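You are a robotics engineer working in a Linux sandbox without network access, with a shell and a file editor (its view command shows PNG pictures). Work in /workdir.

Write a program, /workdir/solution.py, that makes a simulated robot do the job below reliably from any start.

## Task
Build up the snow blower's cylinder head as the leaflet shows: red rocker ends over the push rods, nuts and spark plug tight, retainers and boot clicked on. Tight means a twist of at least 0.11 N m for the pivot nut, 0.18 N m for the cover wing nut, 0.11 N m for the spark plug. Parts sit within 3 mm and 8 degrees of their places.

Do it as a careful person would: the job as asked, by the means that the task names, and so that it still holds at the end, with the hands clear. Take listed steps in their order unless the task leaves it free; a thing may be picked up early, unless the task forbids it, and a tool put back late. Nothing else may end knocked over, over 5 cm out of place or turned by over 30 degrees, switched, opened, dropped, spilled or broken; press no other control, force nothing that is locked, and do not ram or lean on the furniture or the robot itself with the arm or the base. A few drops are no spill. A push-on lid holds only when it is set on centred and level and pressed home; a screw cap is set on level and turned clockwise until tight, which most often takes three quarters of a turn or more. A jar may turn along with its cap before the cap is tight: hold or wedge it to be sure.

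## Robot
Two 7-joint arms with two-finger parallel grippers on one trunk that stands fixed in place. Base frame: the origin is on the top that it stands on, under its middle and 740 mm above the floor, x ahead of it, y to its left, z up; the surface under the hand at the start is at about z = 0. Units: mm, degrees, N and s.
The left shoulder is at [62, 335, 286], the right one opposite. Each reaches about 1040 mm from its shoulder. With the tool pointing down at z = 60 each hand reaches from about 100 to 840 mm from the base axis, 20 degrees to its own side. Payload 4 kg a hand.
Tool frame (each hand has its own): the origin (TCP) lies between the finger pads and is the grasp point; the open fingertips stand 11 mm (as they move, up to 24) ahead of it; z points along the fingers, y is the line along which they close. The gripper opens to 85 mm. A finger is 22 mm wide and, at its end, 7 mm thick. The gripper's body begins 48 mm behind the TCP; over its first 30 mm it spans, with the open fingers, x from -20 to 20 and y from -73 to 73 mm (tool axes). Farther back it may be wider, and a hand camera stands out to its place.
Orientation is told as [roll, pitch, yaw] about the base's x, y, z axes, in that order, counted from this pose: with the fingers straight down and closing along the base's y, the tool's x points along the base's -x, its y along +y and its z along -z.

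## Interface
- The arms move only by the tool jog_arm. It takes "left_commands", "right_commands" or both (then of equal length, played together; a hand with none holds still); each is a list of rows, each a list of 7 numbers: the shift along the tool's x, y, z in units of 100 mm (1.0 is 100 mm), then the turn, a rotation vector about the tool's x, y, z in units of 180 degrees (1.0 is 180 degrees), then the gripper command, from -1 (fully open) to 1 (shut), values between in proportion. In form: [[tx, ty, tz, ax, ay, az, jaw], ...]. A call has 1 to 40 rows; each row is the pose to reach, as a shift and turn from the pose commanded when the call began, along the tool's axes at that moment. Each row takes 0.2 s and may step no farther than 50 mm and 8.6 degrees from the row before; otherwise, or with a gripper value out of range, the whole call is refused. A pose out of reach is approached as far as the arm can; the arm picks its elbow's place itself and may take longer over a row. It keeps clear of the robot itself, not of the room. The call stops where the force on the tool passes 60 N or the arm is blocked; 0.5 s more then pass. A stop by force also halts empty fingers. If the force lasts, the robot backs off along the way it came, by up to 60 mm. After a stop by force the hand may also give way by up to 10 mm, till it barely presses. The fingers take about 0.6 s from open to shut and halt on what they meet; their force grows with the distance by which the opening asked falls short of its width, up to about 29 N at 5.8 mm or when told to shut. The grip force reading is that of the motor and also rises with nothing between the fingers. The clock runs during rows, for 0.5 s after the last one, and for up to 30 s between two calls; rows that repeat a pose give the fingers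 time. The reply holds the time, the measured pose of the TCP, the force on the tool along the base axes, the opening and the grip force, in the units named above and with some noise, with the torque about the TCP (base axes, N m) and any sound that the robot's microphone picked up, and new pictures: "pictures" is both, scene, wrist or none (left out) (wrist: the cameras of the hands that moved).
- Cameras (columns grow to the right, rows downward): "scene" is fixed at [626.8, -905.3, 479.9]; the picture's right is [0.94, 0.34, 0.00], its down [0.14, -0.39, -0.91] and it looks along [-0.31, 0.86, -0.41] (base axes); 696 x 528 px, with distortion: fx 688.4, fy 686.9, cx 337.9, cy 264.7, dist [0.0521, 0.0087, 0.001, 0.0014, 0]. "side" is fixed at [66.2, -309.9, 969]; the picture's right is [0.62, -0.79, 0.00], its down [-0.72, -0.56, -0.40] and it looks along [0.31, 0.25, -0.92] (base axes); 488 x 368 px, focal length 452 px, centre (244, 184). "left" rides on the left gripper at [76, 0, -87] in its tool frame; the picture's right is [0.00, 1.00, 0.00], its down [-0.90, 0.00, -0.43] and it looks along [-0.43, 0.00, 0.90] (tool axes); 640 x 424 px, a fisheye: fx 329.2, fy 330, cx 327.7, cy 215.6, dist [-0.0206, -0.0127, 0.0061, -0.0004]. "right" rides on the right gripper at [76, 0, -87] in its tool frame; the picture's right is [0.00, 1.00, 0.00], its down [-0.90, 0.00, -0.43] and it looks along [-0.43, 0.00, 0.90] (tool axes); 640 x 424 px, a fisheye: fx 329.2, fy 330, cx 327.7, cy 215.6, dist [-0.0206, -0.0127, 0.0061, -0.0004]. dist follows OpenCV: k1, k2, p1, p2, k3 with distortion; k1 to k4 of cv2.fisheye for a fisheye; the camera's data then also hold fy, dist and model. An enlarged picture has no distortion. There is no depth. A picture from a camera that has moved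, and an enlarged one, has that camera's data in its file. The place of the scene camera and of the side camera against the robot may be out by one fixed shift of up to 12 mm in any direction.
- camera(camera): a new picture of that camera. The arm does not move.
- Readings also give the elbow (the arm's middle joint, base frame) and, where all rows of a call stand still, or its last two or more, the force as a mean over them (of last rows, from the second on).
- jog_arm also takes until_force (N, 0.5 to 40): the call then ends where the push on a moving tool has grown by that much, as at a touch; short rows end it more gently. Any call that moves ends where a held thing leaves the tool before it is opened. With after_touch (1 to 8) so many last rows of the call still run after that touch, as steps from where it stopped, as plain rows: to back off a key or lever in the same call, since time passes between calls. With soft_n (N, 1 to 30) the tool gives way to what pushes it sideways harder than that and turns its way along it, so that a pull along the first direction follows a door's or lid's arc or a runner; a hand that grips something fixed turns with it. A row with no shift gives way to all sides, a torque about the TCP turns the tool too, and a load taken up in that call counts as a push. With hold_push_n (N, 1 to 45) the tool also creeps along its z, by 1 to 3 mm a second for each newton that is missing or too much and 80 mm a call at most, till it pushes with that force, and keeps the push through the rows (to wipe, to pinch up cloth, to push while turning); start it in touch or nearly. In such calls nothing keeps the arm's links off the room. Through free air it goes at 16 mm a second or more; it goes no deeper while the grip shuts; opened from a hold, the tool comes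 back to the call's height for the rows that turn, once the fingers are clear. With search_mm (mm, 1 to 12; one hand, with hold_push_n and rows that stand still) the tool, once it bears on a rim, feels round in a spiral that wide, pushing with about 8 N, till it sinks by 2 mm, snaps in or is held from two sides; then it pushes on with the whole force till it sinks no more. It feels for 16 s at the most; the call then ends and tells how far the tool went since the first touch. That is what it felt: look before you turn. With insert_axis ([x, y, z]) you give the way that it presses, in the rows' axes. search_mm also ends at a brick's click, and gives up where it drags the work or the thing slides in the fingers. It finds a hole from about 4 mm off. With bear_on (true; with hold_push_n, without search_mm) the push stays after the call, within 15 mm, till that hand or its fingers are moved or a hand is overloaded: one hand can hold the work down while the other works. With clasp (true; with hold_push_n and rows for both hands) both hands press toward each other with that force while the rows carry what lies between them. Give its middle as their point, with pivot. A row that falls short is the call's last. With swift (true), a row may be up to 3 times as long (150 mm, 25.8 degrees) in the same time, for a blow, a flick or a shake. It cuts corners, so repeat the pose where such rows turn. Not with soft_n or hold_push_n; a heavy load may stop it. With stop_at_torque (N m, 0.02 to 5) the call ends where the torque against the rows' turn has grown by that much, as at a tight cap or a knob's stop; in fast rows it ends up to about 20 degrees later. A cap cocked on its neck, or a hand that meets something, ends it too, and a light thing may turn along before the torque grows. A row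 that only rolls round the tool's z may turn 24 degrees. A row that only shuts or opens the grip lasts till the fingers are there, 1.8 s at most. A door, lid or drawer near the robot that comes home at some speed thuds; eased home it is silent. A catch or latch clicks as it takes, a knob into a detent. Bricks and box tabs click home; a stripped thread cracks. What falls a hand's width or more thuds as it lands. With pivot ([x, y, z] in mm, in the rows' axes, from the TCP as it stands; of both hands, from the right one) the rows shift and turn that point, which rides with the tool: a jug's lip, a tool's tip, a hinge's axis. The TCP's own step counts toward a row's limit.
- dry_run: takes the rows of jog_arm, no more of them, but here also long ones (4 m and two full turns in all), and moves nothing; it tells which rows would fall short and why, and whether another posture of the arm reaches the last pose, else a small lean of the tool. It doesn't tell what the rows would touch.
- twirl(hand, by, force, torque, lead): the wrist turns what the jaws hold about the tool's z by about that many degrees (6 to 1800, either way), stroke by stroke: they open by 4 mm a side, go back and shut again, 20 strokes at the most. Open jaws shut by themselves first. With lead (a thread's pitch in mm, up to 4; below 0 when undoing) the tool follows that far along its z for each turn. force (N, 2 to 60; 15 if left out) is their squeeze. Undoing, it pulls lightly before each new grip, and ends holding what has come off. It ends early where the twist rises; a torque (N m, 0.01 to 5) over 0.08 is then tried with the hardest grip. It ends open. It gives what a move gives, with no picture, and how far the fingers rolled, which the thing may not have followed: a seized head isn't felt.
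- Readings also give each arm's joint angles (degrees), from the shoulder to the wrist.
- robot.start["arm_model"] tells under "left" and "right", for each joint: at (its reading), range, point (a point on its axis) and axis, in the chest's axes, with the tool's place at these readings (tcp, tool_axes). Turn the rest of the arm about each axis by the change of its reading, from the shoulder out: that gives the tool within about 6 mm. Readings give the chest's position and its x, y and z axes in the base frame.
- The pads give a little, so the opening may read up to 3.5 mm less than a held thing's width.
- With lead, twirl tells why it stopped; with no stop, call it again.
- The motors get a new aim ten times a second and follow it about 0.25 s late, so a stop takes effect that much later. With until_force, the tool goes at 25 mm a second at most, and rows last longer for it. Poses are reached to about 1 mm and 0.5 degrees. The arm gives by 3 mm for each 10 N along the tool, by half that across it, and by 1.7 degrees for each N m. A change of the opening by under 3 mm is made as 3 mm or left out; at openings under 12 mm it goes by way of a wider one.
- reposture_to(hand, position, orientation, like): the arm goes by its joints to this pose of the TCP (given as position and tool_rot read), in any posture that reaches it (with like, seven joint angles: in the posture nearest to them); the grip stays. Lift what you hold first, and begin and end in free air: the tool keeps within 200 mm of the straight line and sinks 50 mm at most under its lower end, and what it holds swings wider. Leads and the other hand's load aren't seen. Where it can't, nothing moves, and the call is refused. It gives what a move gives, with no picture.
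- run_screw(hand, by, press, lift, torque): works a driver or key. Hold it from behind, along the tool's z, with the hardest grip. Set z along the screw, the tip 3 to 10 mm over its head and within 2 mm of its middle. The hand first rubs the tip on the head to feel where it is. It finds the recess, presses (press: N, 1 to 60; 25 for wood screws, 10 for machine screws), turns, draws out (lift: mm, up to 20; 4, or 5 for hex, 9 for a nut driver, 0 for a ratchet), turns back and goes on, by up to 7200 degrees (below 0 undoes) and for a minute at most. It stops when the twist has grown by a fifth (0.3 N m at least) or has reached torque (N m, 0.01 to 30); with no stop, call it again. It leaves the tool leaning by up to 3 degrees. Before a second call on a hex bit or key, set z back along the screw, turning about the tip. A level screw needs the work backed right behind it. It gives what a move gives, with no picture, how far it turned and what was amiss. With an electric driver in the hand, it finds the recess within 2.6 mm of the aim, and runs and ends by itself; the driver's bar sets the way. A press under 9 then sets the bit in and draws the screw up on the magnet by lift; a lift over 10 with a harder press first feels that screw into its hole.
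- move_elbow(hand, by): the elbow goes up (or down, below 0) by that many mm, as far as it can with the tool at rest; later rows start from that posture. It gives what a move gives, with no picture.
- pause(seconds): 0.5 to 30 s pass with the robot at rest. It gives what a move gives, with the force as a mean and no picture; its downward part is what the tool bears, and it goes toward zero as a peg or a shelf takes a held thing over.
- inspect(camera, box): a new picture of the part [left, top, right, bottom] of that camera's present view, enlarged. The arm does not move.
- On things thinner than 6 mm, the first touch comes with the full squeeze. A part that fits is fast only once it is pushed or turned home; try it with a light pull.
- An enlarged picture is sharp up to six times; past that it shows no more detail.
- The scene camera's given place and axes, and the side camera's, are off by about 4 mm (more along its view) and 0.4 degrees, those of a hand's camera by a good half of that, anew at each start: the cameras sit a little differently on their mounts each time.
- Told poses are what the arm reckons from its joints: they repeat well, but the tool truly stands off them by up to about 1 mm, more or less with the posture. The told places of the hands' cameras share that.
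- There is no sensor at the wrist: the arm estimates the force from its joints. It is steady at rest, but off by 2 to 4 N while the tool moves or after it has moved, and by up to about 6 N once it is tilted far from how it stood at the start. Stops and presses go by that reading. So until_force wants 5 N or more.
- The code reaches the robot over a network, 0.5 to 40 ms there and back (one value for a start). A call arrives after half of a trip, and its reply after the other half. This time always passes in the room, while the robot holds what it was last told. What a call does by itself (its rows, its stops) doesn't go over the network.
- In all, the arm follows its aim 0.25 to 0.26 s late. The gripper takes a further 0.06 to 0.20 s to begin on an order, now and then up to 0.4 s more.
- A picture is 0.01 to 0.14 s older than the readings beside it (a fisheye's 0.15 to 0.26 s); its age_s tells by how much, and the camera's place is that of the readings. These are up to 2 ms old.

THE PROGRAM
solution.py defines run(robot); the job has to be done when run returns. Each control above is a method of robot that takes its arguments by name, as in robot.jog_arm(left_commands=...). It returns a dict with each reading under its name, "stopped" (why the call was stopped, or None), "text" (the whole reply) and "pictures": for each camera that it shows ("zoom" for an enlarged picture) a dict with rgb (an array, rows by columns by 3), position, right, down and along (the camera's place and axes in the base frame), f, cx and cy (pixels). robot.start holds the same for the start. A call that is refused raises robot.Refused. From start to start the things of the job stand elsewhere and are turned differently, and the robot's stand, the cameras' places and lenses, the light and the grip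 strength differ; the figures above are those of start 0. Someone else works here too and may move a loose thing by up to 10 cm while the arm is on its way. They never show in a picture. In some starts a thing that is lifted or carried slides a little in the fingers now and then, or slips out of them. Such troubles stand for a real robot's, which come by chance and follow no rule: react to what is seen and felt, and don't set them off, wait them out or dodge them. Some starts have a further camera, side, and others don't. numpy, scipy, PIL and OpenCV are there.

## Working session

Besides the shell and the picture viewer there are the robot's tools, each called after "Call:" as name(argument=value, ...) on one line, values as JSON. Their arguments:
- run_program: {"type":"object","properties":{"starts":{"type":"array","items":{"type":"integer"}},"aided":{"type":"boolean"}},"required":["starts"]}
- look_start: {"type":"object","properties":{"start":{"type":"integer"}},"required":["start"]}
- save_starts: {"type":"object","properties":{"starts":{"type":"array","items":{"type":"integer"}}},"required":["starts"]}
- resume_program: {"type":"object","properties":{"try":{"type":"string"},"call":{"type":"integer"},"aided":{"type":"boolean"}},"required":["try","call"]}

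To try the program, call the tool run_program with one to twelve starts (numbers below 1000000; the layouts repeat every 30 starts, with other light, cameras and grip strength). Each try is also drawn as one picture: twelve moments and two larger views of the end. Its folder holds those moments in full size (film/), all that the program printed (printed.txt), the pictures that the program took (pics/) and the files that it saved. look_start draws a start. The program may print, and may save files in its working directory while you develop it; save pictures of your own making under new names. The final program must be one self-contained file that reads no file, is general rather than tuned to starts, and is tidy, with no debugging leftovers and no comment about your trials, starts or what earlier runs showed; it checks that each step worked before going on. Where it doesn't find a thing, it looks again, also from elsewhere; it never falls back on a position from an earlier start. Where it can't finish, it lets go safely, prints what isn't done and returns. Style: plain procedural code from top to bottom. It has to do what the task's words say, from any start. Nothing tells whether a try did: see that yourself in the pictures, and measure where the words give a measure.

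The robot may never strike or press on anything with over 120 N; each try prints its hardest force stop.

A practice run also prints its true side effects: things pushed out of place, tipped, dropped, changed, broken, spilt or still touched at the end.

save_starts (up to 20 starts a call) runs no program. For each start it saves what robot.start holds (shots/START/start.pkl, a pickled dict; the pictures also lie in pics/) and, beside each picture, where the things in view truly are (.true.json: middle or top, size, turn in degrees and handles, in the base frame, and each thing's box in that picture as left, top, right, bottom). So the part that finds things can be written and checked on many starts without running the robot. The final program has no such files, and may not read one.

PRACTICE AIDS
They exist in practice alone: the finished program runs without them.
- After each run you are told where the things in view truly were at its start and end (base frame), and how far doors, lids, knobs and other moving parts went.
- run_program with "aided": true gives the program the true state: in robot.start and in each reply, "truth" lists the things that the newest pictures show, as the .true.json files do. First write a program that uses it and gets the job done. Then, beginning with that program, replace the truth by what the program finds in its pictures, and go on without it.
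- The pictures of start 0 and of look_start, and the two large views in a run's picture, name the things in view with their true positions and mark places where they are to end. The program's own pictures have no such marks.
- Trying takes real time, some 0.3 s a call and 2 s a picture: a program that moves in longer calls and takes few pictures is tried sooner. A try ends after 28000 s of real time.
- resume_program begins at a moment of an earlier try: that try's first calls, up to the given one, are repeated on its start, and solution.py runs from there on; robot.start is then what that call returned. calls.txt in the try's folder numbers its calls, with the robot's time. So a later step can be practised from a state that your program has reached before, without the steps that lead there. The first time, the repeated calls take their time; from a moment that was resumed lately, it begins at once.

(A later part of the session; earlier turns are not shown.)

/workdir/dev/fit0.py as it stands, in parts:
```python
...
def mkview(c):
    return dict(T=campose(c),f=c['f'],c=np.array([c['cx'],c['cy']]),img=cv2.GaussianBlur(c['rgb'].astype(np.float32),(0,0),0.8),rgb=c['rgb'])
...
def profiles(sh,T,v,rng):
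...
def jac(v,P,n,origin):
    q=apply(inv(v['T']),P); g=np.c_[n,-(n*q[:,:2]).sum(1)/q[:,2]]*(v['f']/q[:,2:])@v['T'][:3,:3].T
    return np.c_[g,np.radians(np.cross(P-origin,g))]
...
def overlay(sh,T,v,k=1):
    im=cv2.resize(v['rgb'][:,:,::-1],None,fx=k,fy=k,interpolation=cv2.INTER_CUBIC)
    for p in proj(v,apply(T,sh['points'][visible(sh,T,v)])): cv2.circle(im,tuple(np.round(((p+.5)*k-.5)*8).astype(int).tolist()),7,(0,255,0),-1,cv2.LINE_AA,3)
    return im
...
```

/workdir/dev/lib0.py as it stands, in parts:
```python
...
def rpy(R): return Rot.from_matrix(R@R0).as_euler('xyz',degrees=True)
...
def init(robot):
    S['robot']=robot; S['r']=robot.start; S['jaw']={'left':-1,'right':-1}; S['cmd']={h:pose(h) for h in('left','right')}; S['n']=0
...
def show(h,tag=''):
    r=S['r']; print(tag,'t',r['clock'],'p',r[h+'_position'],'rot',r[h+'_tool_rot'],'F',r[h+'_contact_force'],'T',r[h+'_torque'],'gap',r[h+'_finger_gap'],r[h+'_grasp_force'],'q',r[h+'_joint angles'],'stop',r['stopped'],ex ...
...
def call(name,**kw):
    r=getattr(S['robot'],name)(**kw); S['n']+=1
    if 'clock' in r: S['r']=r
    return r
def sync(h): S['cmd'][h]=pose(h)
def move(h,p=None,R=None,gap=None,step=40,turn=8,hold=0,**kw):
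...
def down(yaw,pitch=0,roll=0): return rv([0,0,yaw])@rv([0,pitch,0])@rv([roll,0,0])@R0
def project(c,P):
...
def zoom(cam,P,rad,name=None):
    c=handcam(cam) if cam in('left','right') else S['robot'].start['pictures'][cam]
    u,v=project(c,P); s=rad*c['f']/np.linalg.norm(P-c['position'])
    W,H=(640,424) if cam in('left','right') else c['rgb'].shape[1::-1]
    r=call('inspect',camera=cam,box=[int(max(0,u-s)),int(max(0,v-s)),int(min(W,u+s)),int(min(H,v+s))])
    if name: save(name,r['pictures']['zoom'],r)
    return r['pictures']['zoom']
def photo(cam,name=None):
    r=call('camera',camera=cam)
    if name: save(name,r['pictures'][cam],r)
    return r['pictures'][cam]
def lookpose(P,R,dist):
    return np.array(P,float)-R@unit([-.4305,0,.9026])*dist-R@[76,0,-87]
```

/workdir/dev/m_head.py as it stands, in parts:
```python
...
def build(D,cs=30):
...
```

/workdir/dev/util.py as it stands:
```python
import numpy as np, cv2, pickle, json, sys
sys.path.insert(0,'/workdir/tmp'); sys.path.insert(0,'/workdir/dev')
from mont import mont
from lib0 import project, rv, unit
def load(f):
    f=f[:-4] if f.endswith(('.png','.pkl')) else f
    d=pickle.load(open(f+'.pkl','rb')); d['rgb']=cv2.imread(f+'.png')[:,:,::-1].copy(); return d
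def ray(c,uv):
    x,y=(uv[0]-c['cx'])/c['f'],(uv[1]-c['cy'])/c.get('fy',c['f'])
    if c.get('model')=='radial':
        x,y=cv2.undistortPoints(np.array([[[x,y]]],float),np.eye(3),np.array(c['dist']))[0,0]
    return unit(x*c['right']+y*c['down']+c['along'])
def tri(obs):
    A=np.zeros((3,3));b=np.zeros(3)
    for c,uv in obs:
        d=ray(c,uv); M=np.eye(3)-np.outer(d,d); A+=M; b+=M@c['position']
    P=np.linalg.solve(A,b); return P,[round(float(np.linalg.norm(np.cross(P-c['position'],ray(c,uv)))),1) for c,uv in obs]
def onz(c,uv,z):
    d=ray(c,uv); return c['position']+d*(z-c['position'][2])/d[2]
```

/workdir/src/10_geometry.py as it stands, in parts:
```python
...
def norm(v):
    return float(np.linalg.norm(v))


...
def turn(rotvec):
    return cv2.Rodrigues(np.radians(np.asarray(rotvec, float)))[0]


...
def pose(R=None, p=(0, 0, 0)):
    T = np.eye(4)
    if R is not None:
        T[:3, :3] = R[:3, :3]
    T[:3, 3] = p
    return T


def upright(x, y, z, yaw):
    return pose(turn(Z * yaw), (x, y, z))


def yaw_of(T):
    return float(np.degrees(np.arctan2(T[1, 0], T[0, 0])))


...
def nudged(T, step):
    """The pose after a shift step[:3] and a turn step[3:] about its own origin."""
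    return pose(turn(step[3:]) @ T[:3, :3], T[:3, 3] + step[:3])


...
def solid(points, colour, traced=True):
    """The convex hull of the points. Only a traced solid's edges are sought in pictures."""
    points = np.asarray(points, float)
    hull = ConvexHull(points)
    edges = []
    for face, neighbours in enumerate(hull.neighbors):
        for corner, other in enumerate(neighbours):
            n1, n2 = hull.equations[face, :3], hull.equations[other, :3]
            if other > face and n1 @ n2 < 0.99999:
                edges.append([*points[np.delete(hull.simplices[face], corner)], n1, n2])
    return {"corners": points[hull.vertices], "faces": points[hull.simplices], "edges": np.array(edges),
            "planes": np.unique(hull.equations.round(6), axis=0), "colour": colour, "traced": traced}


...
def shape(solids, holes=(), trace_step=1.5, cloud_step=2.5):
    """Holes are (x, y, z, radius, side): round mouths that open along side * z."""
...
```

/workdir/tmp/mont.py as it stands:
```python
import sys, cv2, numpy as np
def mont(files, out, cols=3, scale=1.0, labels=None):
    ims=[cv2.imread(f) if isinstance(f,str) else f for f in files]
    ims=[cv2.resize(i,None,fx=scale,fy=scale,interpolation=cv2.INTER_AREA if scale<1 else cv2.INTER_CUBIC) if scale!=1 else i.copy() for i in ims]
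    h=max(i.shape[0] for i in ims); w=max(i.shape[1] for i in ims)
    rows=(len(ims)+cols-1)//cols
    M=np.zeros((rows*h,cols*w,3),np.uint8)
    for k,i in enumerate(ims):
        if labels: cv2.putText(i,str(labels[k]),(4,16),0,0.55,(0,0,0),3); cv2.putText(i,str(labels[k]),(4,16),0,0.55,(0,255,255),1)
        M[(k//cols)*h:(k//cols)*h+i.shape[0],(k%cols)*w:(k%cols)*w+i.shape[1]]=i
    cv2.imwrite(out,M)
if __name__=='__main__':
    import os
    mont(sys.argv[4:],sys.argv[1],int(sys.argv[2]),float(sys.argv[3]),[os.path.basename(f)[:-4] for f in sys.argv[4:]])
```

View /workdir/tmp/m.png

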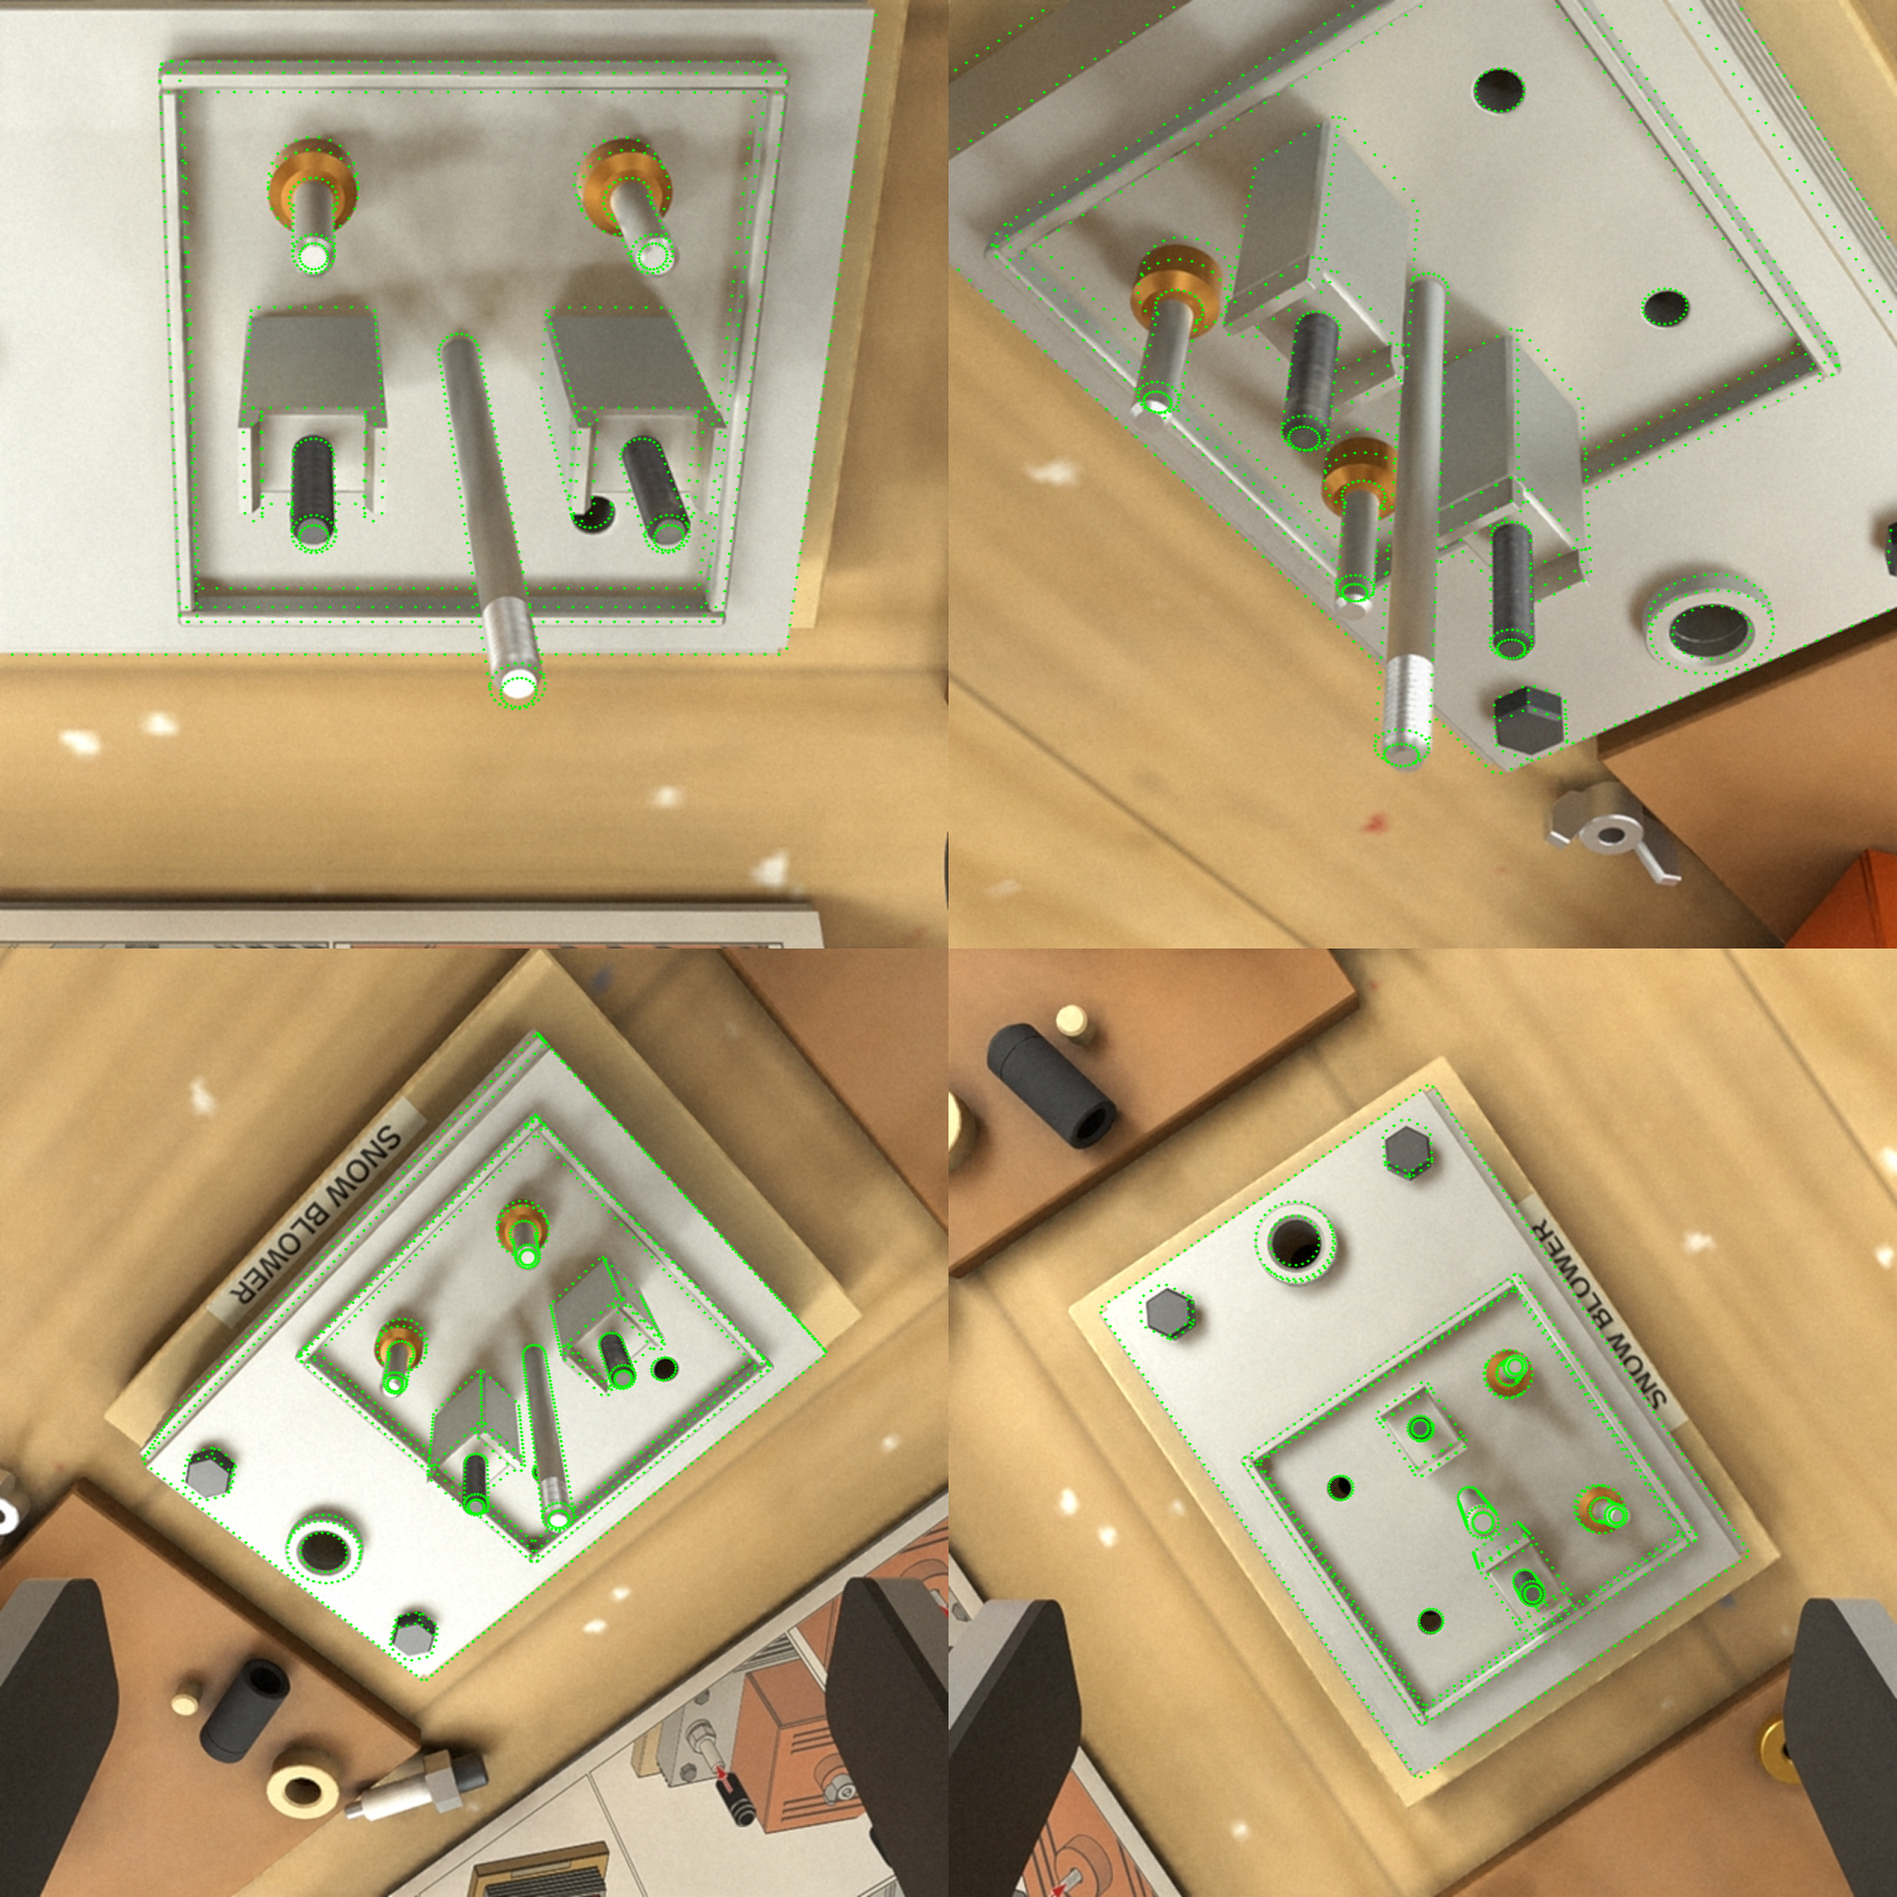

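```bash
cd /workdir/dev; cat >> fit0.py <<'E'
def bundle(build,D,keys,groups,ranges=(12,8,6,4,4),dsig=2.0,viewsig=(.25,.04),handsig=(2.5,.3),quiet=False):
    """groups: list of dict(T, sig, views, run); views have T0 (told), hand (shared per run) and own offsets"""
    D=dict(D); D0=dict(D); runs=sorted({g['run'] for g in groups}); nk=len(keys); V=[(gi,v) for gi,g in enumerate(groups) for v in g['views']]
    og=nk; oh=og+6*len(groups); ov=oh+6*len(runs); N=ov+6*len(V); X_=np.zeros(N)
    for g in groups: g['T0']=g['T'].copy()
    for gi,v in V: v.setdefault('T0',v['T'].copy())
    L=1/np.r_[[dsig]*nk,np.concatenate([g['sig'] for g in groups]),np.tile(np.repeat(handsig,3),len(runs)),np.tile(np.repeat(viewsig,3),len(V))]**2
    def upd():
        for j,k in enumerate(keys): D[k]=D0[k]+X_[j]
        for gi,g in enumerate(groups): g['T']=nudged(g['T0'],X_[og+6*gi:og+6*gi+6])
        for vi,(gi,v) in enumerate(V):
            r=runs.index(groups[gi]['run']); h=X_[oh+6*r:oh+6*r+6]+X_[ov+6*vi:ov+6*vi+6]; v['T']=v['T0']@pose(turn(h[3:]),h[:3])
    for rng in ranges:
        sh=build(D); dP=[]
        for k in keys:
            s2=build({**D,k:D[k]+0.02}); f=lambda s:np.c_[s['points'],np.abs(s['along'])*3]
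            j=cKDTree(f(s2)).query(f(sh))[1]; d=s2['points'][j]-sh['points']; d-=sh['along']*(d*sh['along']).sum(1,keepdims=True); d/=0.02; d[np.linalg.norm(d,axis=1)>4]=0; dP.append(d)
        dP=np.array(dP).reshape(nk,len(sh['points']),3); J=[];PK=[];SS=[];W=[]
        for vi,(gi,v) in enumerate(V):
            T=groups[gi]['T']; i,P,n,pk,s=profiles(sh,T,v,rng); j=np.zeros((len(i),N)); jo=jac(v,P,n,T[:3,3]); j[:,og+6*gi:og+6*gi+6]=jo
            j[:,:nk]=np.einsum('kid,id->ik',dP[:,i],jo[:,:3]@T[:3,:3]); jc=-jac(v,P,n,v['T'][:3,3]); jc=np.c_[jc[:,:3]@v['T'][:3,:3],jc[:,3:]@v['T'][:3,:3]]
            r=runs.index(groups[gi]['run']); j[:,oh+6*r:oh+6*r+6]=jc; j[:,ov+6*vi:ov+6*vi+6]=jc; J.append(j);PK.append(pk);SS.append(s);W.append(sh['weight'][i])
        J=np.concatenate(J);pk=np.concatenate(PK);s=np.concatenate(SS);w0=np.concatenate(W);x=np.zeros(N)
        for sg in np.geomspace(rng/2,max(0.8,rng/8),10):
            w=pk*np.exp(-0.5*((s-(J@x)[:,None])/sg)**2); t=(w*s).sum(1)/(w.sum(1)+1e-9); c=w0*w.sum(1)/(w.sum(1)+0.25)/sg**2*.2
            x=np.linalg.solve(J.T@(J*c[:,None])+np.diag(L),J.T@(c*t)-L*X_)
        X_+=x; upd()
    if not quiet:
        print('score',(w.max(1)*w0).sum()/w0.sum(),'hand',X_[oh:ov].reshape(-1,6),'view rms',np.sqrt((X_[ov:].reshape(-1,6)**2).mean(0)))
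        print({k:round(float(D[k]),2) for k in keys})
    return D,X_[oh:ov].reshape(-1,6)
E
cat > t.py <<'E'
from m_head import *
V=[mkview(load(f'/workdir/runs/004_start0/headz{k}')) for k in (0,1,2,4,5,6,7)]+[mkview(load(f'/workdir/runs/004_start0/head{k}')) for k in (0,1,2,4,5,6,7)]
D.update(sz=84,gz=57,gz2=60,bz=57,deck=50,cr=3,br=7.5)
G=[dict(T=upright(354,-170,0,-45),sig=np.array([1,1,1e-3,1e-3,1e-3,.5]),views=V,run=0)]
D,h=bundle(build,D,[k for k in D if k!='base'],G,(16,12,8,6,4,4)); print(G[0]['T'][:3,3],yaw_of(G[0]['T']))
sh=build(D); mont([overlay(sh,G[0]['T'],V[k],1.2) for k in(1,6)],'/workdir/tmp/m.png',2)
E
time python3 t.py
```

```text
score 0.5330429899856661 hand [[-0.43  1.26  2.67  0.3   0.25 -0.01]] view rms [0.18 0.21 0.18 0.02 0.05 0.02]
{'deck': 50.06, 'dx': 84.57, 'dy': 58.75, 'bx': 70.62, 'by': 42.32, 'br': 7.32, 'bz': 56.66, 'px': 66.57, 'pr': 11.51, 'ph': 7.24, 'pz': 54.11, 'sy': 30.27, 'sx': 48.31, 'sz': 84.78, 'sr': 2.98, 'gr': 6.73, 'gz': 57.83, 'gz2': 61.54, 'tz': 107.94, 'tr': 2.98, 'cz': 143.56, 'cr': 3.01, 'hr': 3.59, 'rx': 44.87, 'ry': 46.89, 'rz': 56.02, 'rt': 0.02, 'qx': 10.65, 'qy': 6.59, 'qz': 85.5, 'qc': 90.84, 'qt': 1.79}
[ 353.86 -170.09    0.  ] -44.70329743305592
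real	0m54.953s
user	1m1.171s
sys	0m0.412s
```

View /workdir/tmp/m.png

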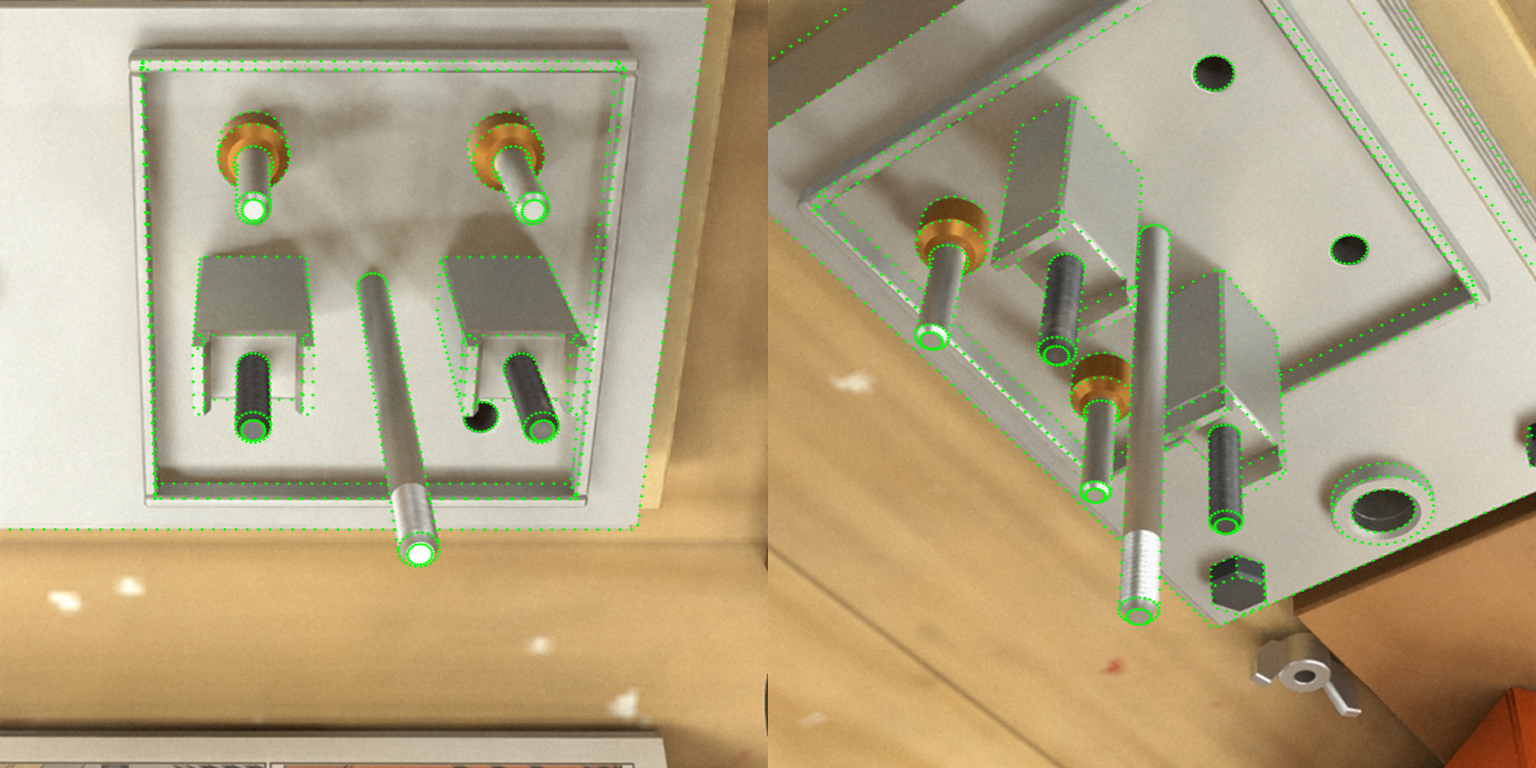

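```bash
cd /workdir; cat > dev/e3.py <<'E'
def run(robot):
    init(robot); t0=time.time()
    pickle.dump(robot.start['arm_model'],open('arm.pkl','wb'))
    def rep(h,p,R,like=None):
        kw={'like':like} if like else {}
        try: call('reposture_to',hand=h,position=[float(x) for x in p],orientation=[float(x) for x in rpy(R)],**kw)
        except robot.Refused as e: print('refused',e)
        sync(h); show(h,'rep'); print(time.time()-t0)
    # right gripper seen by the left camera
    G=np.array([380,-250,260.])
    rep('right',G,down(0),[-14,20,0,100,0,60,100])
    P=G+[0,0,70]
    Rl=down(-90,-64.5); rep('left',lookpose(P,Rl,420),Rl)
    zoom('left',P,130,'g0')
    move('right',gap=20,hold=3); zoom('left',P,130,'g1')
    move('right',R=down(-90)); zoom('left',P,130,'g2'); photo('right','own20')
    move('right',gap=85.3,hold=3); zoom('left',P,130,'g3'); show('right')
    rep('left',[300,150,330],down(0),[40,10,0,100,0,70,100])
    rep('right',[330,-330,330],down(-90),[0,10,0,100,0,70,0])
    for k,(p,R) in enumerate([([250,-80,330],down(45,0)),([250,-80,330],down(45,-25)),([200,-80,300],down(-180,0)),([200,-120,300],down(-250,0))]):
        rep('right',p,R); photo('right',f'w{k}')
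        if k==1: rep('left',[280,330,420],down(0),[0,10,0,100,0,70,100])
    zoom('right',np.array([0,0,60.]),130,'trunk')
    zoom('side',np.array([0,0,60.]),130,'trunk2'); zoom('side',np.array([400,250,60.]),300,'post')
E
cat dev/lib0.py dev/e3.py > solution.py
```

```text
(no output)
```

Call:
run_program(starts=[0])

```text
start 0: the program ran to its end; ended at 43 s after 24 calls; force stops 0; side effects: none; picture: runs/006_start0/film.png
truly, at the start (base frame, mm): cylinder head middle [354.0, -170.0, 72.0], turned -45.0 degrees; valve spring middle [139.0, -81.0, 11.0], turned -70.0 degrees; push rod middle [187.0, 110.0, 45.0], turned -45.0 degrees; rocker arm middle [182.0, 60.0, 19.0], turned 59.0 degrees; valve spring middle [183.0, -112.0, 11.0], turned 39.0 degrees; push rod middle [301.0, -4.0, 45.0], turned -45.0 degrees; rocker arm middle [289.0, 56.0, 15.0], turned -103.0 degrees; valve cover middle [522.0, -390.0, 52.0], turned -99.0 degrees; spring retainer middle [81.0, 17.0, 16.0], turned 26.0 degrees; pivot nut middle [167.0, 132.0, 7.0], turned -173.0 degrees; spring retainer middle [214.0, -90.0, 16.0], turned -45.0 degrees; pivot nut middle [263.0, 1.0, 19.0], turned -141.0 degrees; cover wing nut middle [414.0, -341.0, 9.0], turned 160.0 degrees; spark plug middle [543.0, -194.0, 14.0], turned 15.0 degrees; plug boot middle [495.0, -258.0, 22.0], turned 58.0 degrees; parts board middle [541.0, -329.0, 12.0], turned -45.0 degrees
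truly, at the end (base frame, mm): cylinder head middle [354.0, -170.0, 72.0], turned -45.0 degrees; valve spring middle [139.0, -81.0, 11.0], turned -70.0 degrees; push rod middle [187.0, 110.0, 45.0], turned -45.0 degrees; rocker arm middle [182.0, 60.0, 19.0], turned 59.0 degrees; valve spring middle [183.0, -112.0, 11.0], turned 39.0 degrees; push rod middle [301.0, -4.0, 45.0], turned -45.0 degrees; rocker arm middle [289.0, 56.0, 15.0], turned -103.0 degrees; valve cover middle [522.0, -390.0, 52.0], turned -99.0 degrees; spring retainer middle [81.0, 17.0, 16.0], turned 26.0 degrees; pivot nut middle [167.0, 132.0, 7.0], turned -173.0 degrees; spring retainer middle [214.0, -90.0, 16.0], turned -45.0 degrees; pivot nut middle [263.0, 1.0, 19.0], turned -141.0 degrees; cover wing nut middle [414.0, -341.0, 9.0], turned 160.0 degrees; spark plug middle [543.0, -194.0, 14.0], turned 15.0 degrees; plug boot middle [495.0, -258.0, 22.0], turned 58.0 degrees; parts board middle [202.0, 11.0, 16.0], turned -45.0 degrees
stopped (left hand): the arm was blocked (forearm on something outside); the commanded pose is now the measured one ['the left forearm leant on something, up to 44 N', 'hardest press of base, trunk or arm so far: 39 N', 'stops so far: 1', 'stopped (left hand): the arm was blocked (forearm on something outside); the commanded pose is now the measured one']
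6.728438138961792
 t 13.7 p [380.8, -250.2, 259.8] rot [0.1, 0.2, -90.0] F [-0.4, -2.1, 0.5] T [0.56, -0.13, 0.08] gap 85.3 0.0 q [-3.7, 7.1, -19.2, 108.6, 2.4, 64.5, 73.6] stop None ["right joints allow a turn about the tool's z of: [250.0, -100.0]", 'hardest press of base, trunk or arm so far: 39 N', 'stops so far: 1']
rep t 16.8 p [300.3, 150.3, 330.1] rot [0.1, 0.2, 0.1] F [0.8, -2.0, 0.8] T [0.44, 0.04, -0.01] gap 85.3 0.1 q [61.8, -1.6, 24.6, 103.8, 0.7, 77.9, 142.6] stop None ['hardest press of base, trunk or arm so far: 39 N', 'stops so far: 1']
27.026790142059326
rep t 20.8 p [329.6, -329.6, 330.3] rot [0.1, 0.0, -90.0] F [-0.4, -0.8, -0.4] T [0.08, 0.04, 0.15] gap 85.3 0.0 q [66.2, -12.8, 54.3, 108.5, 10.6, 79.2, 75.4] stop None ['hardest press of base, trunk or arm so far: 39 N', 'stops so far: 1']
31.933102130889893
rep t 25.7 p [249.9, -79.9, 330.0] rot [0.0, 0.0, 44.8] F [-0.7, 0.9, -1.8] T [0.06, -0.36, 0.12] gap 85.3 0.1 q [162.5, -35.0, 70.2, 102.9, 32.7, 90.4, 128.8] stop None ['hardest press of base, trunk or arm so far: 39 N', 'stops so far: 1']
37.43370199203491
rep t 27.8 p [250.0, -79.9, 330.1] rot [0.0, -24.9, 44.9] F [-0.8, -0.4, 1.3] T [0.09, -0.1, 0.03] gap 85.3 0.1 q [135.5, -31.8, 42.2, 121.9, 42.6, 69.9, 119.4] stop None ['hardest press of base, trunk or arm so far: 39 N', 'stops so far: 1']
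42.077269554138184
rep t 29.6 p [280.0, 330.5, 420.2] rot [-0.1, -0.2, -0.2] F [1.3, -2.3, 0.0] T [0.46, 0.11, -0.01] gap 85.3 0.2 q [56.0, -19.3, 35.4, 97.7, 11.1, 97.8, 159.7] stop None ['hardest press of base, trunk or arm so far: 39 N', 'stops so far: 1']
46.048444509506226
rep t 39.3 p [200.3, -79.8, 300.1] rot [0.0, 0.2, -179.9] F [0.9, -0.2, -2.0] T [0.26, 0.23, 0.06] gap 85.3 0.0 q [62.5, -1.8, 1.8, 109.8, 0.2, 71.9, -60.7] stop None ['hardest press of base, trunk or arm so far: 39 N', 'stops so far: 1']
55.41650128364563
rep t 43.1 p [200.5, -120.0, 300.3] rot [-0.1, -0.2, 110.0] F [-1.0, 0.8, 0.3] T [0.03, -0.25, 0.22] gap 85.3 0.1 q [19.4, -7.0, -31.5, 113.2, -3.9, 72.6, -119.6] stop None ['hardest press of base, trunk or arm so far: 39 N', 'stops so far: 1']
62.08219838142395
```

```bash
cd /workdir; R=runs/006_start0; head -3 $R/printed.txt | cut -c1-300; python3 tmp/mont.py tmp/m.png 3 0.9 $R/g1.png $R/g2.png $R/g3.png $R/trunk.png $R/post.png $R/w1.png
```

```text
rep t 3.2 p [380.4, -250.5, 259.5] rot [-0.1, 0.2, 0.1] F [-0.1, -0.5, 0.5] T [0.14, -0.22, 0.06] gap 85.3 0.1 q [-11.9, 8.1, -29.0, 108.2, 4.4, 64.9, 161.3] stop None []
3.328514814376831
rep t 6.5 p [404.3, 65.9, 343.1] rot [-0.4, 11.0, 34.7] F [1.0, -1.7, 1.9] T [0.47, 0.09, -0.01] gap 85.3 0.1 q [19.0, 20.7, -16.8, 76.4, -4.5, 87.2, 110.7] stop stopped (left hand): the arm was blocked (forearm on something outside); the commanded pose is now the measured one ['the left forearm lea
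```

View /workdir/tmp/m.png

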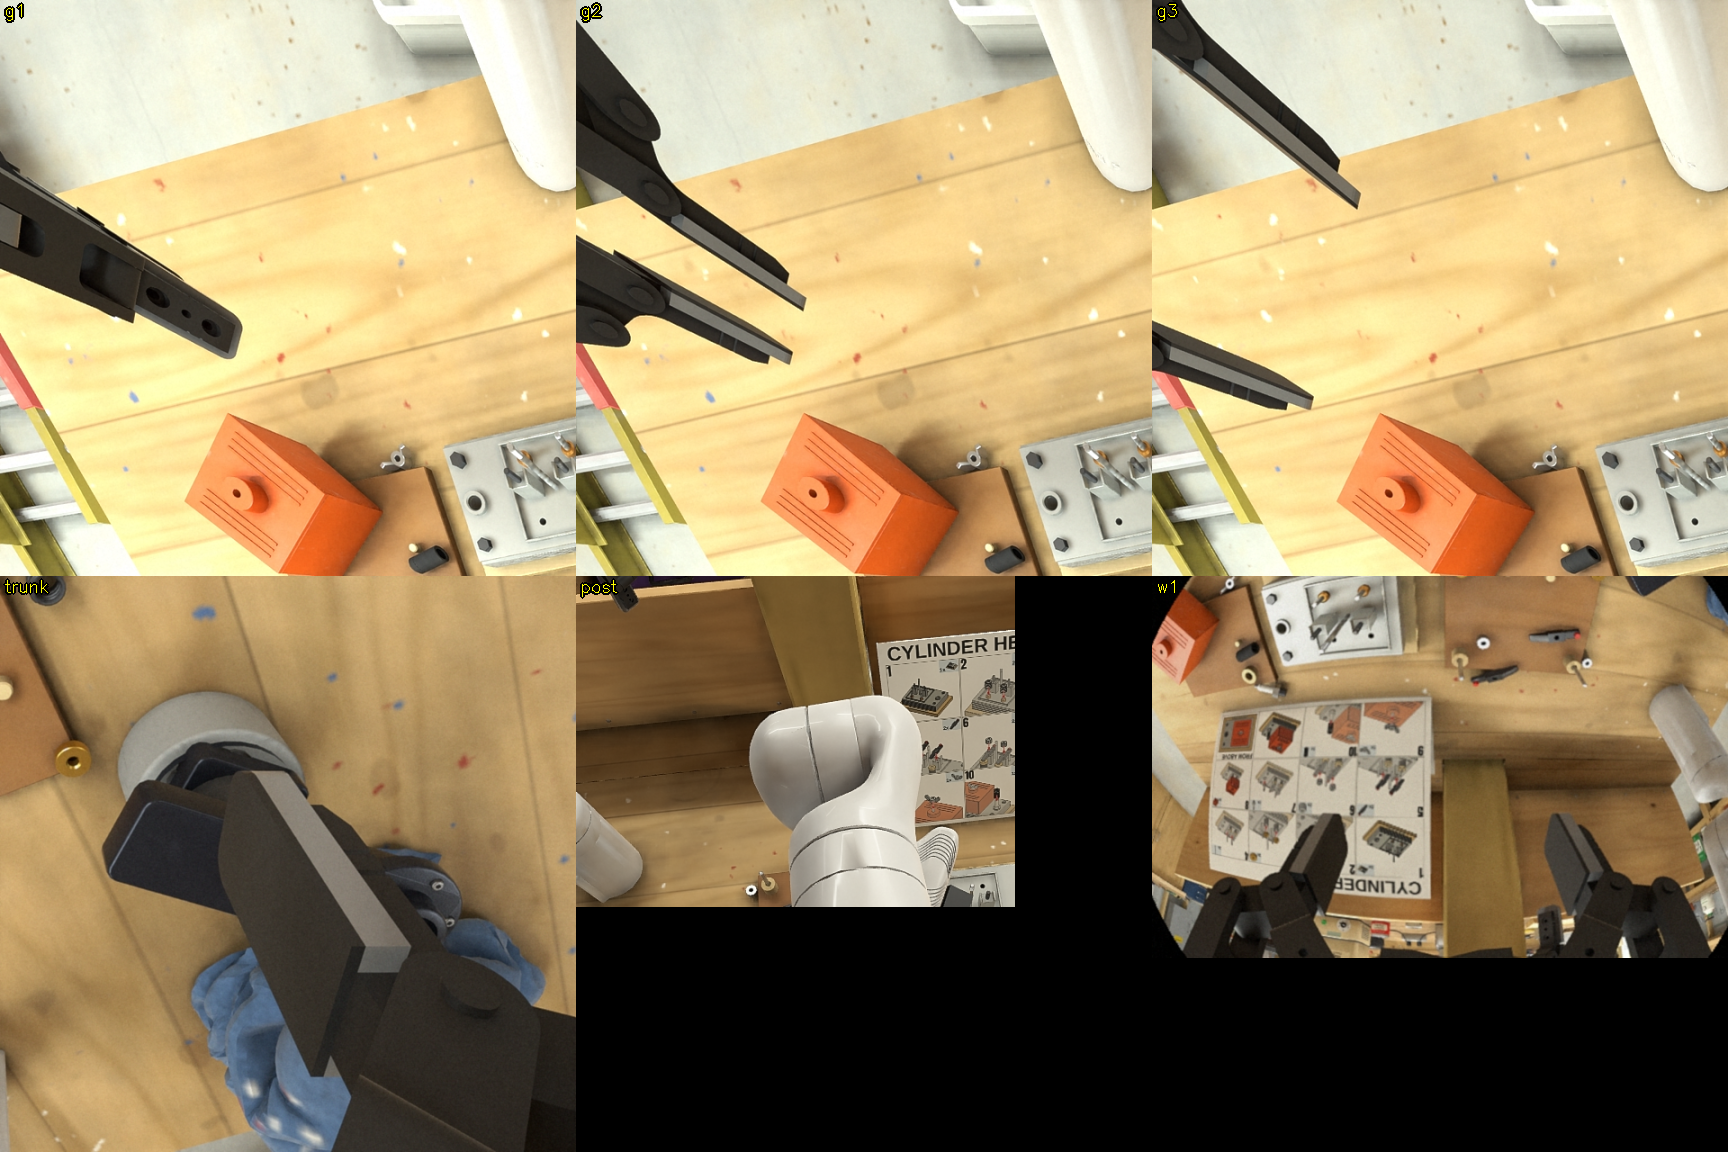

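```bash
cd /workdir/dev; cat > t.py <<'E'
from util import *
def ortho(c,z=0,x0=-250,x1=950,y0=-750,y1=650,res=2.2):
    xs=np.arange(x1,x0,-res); ys=np.arange(y1,y0,-res); P=np.stack(np.broadcast_arrays(xs[:,None],ys[None,:],np.array(float(z))),-1)
    im=cv2.remap(c['rgb'][:,:,::-1].copy(),project(c,P).astype(np.float32),None,cv2.INTER_CUBIC)
    for x in range(-200,x1,100):
        r=int((x1-x)/res); cv2.putText(im,str(x),(0,r),0,.35,(255,0,0),1)
        for y in range(-700,y1,100): cv2.circle(im,(int((y1-y)/res),r),1,(255,0,0),-1)
    for y in range(-700,y1,100): cv2.putText(im,str(y),(int((y1-y)/res)-12,im.shape[0]-3),0,.35,(255,0,0),1)
    return im
L=[(0,'side'),(4,'side'),(6,'side'),(17,'side'),(13,'scene'),(17,'scene')]
mont([ortho(pickle.load(open(f'../shots/{i}/start.pkl','rb'))['pictures'][n]) for i,n in L],'../tmp/m.png',3,1,L)
E
python3 t.py
```

```text
(no output)
```

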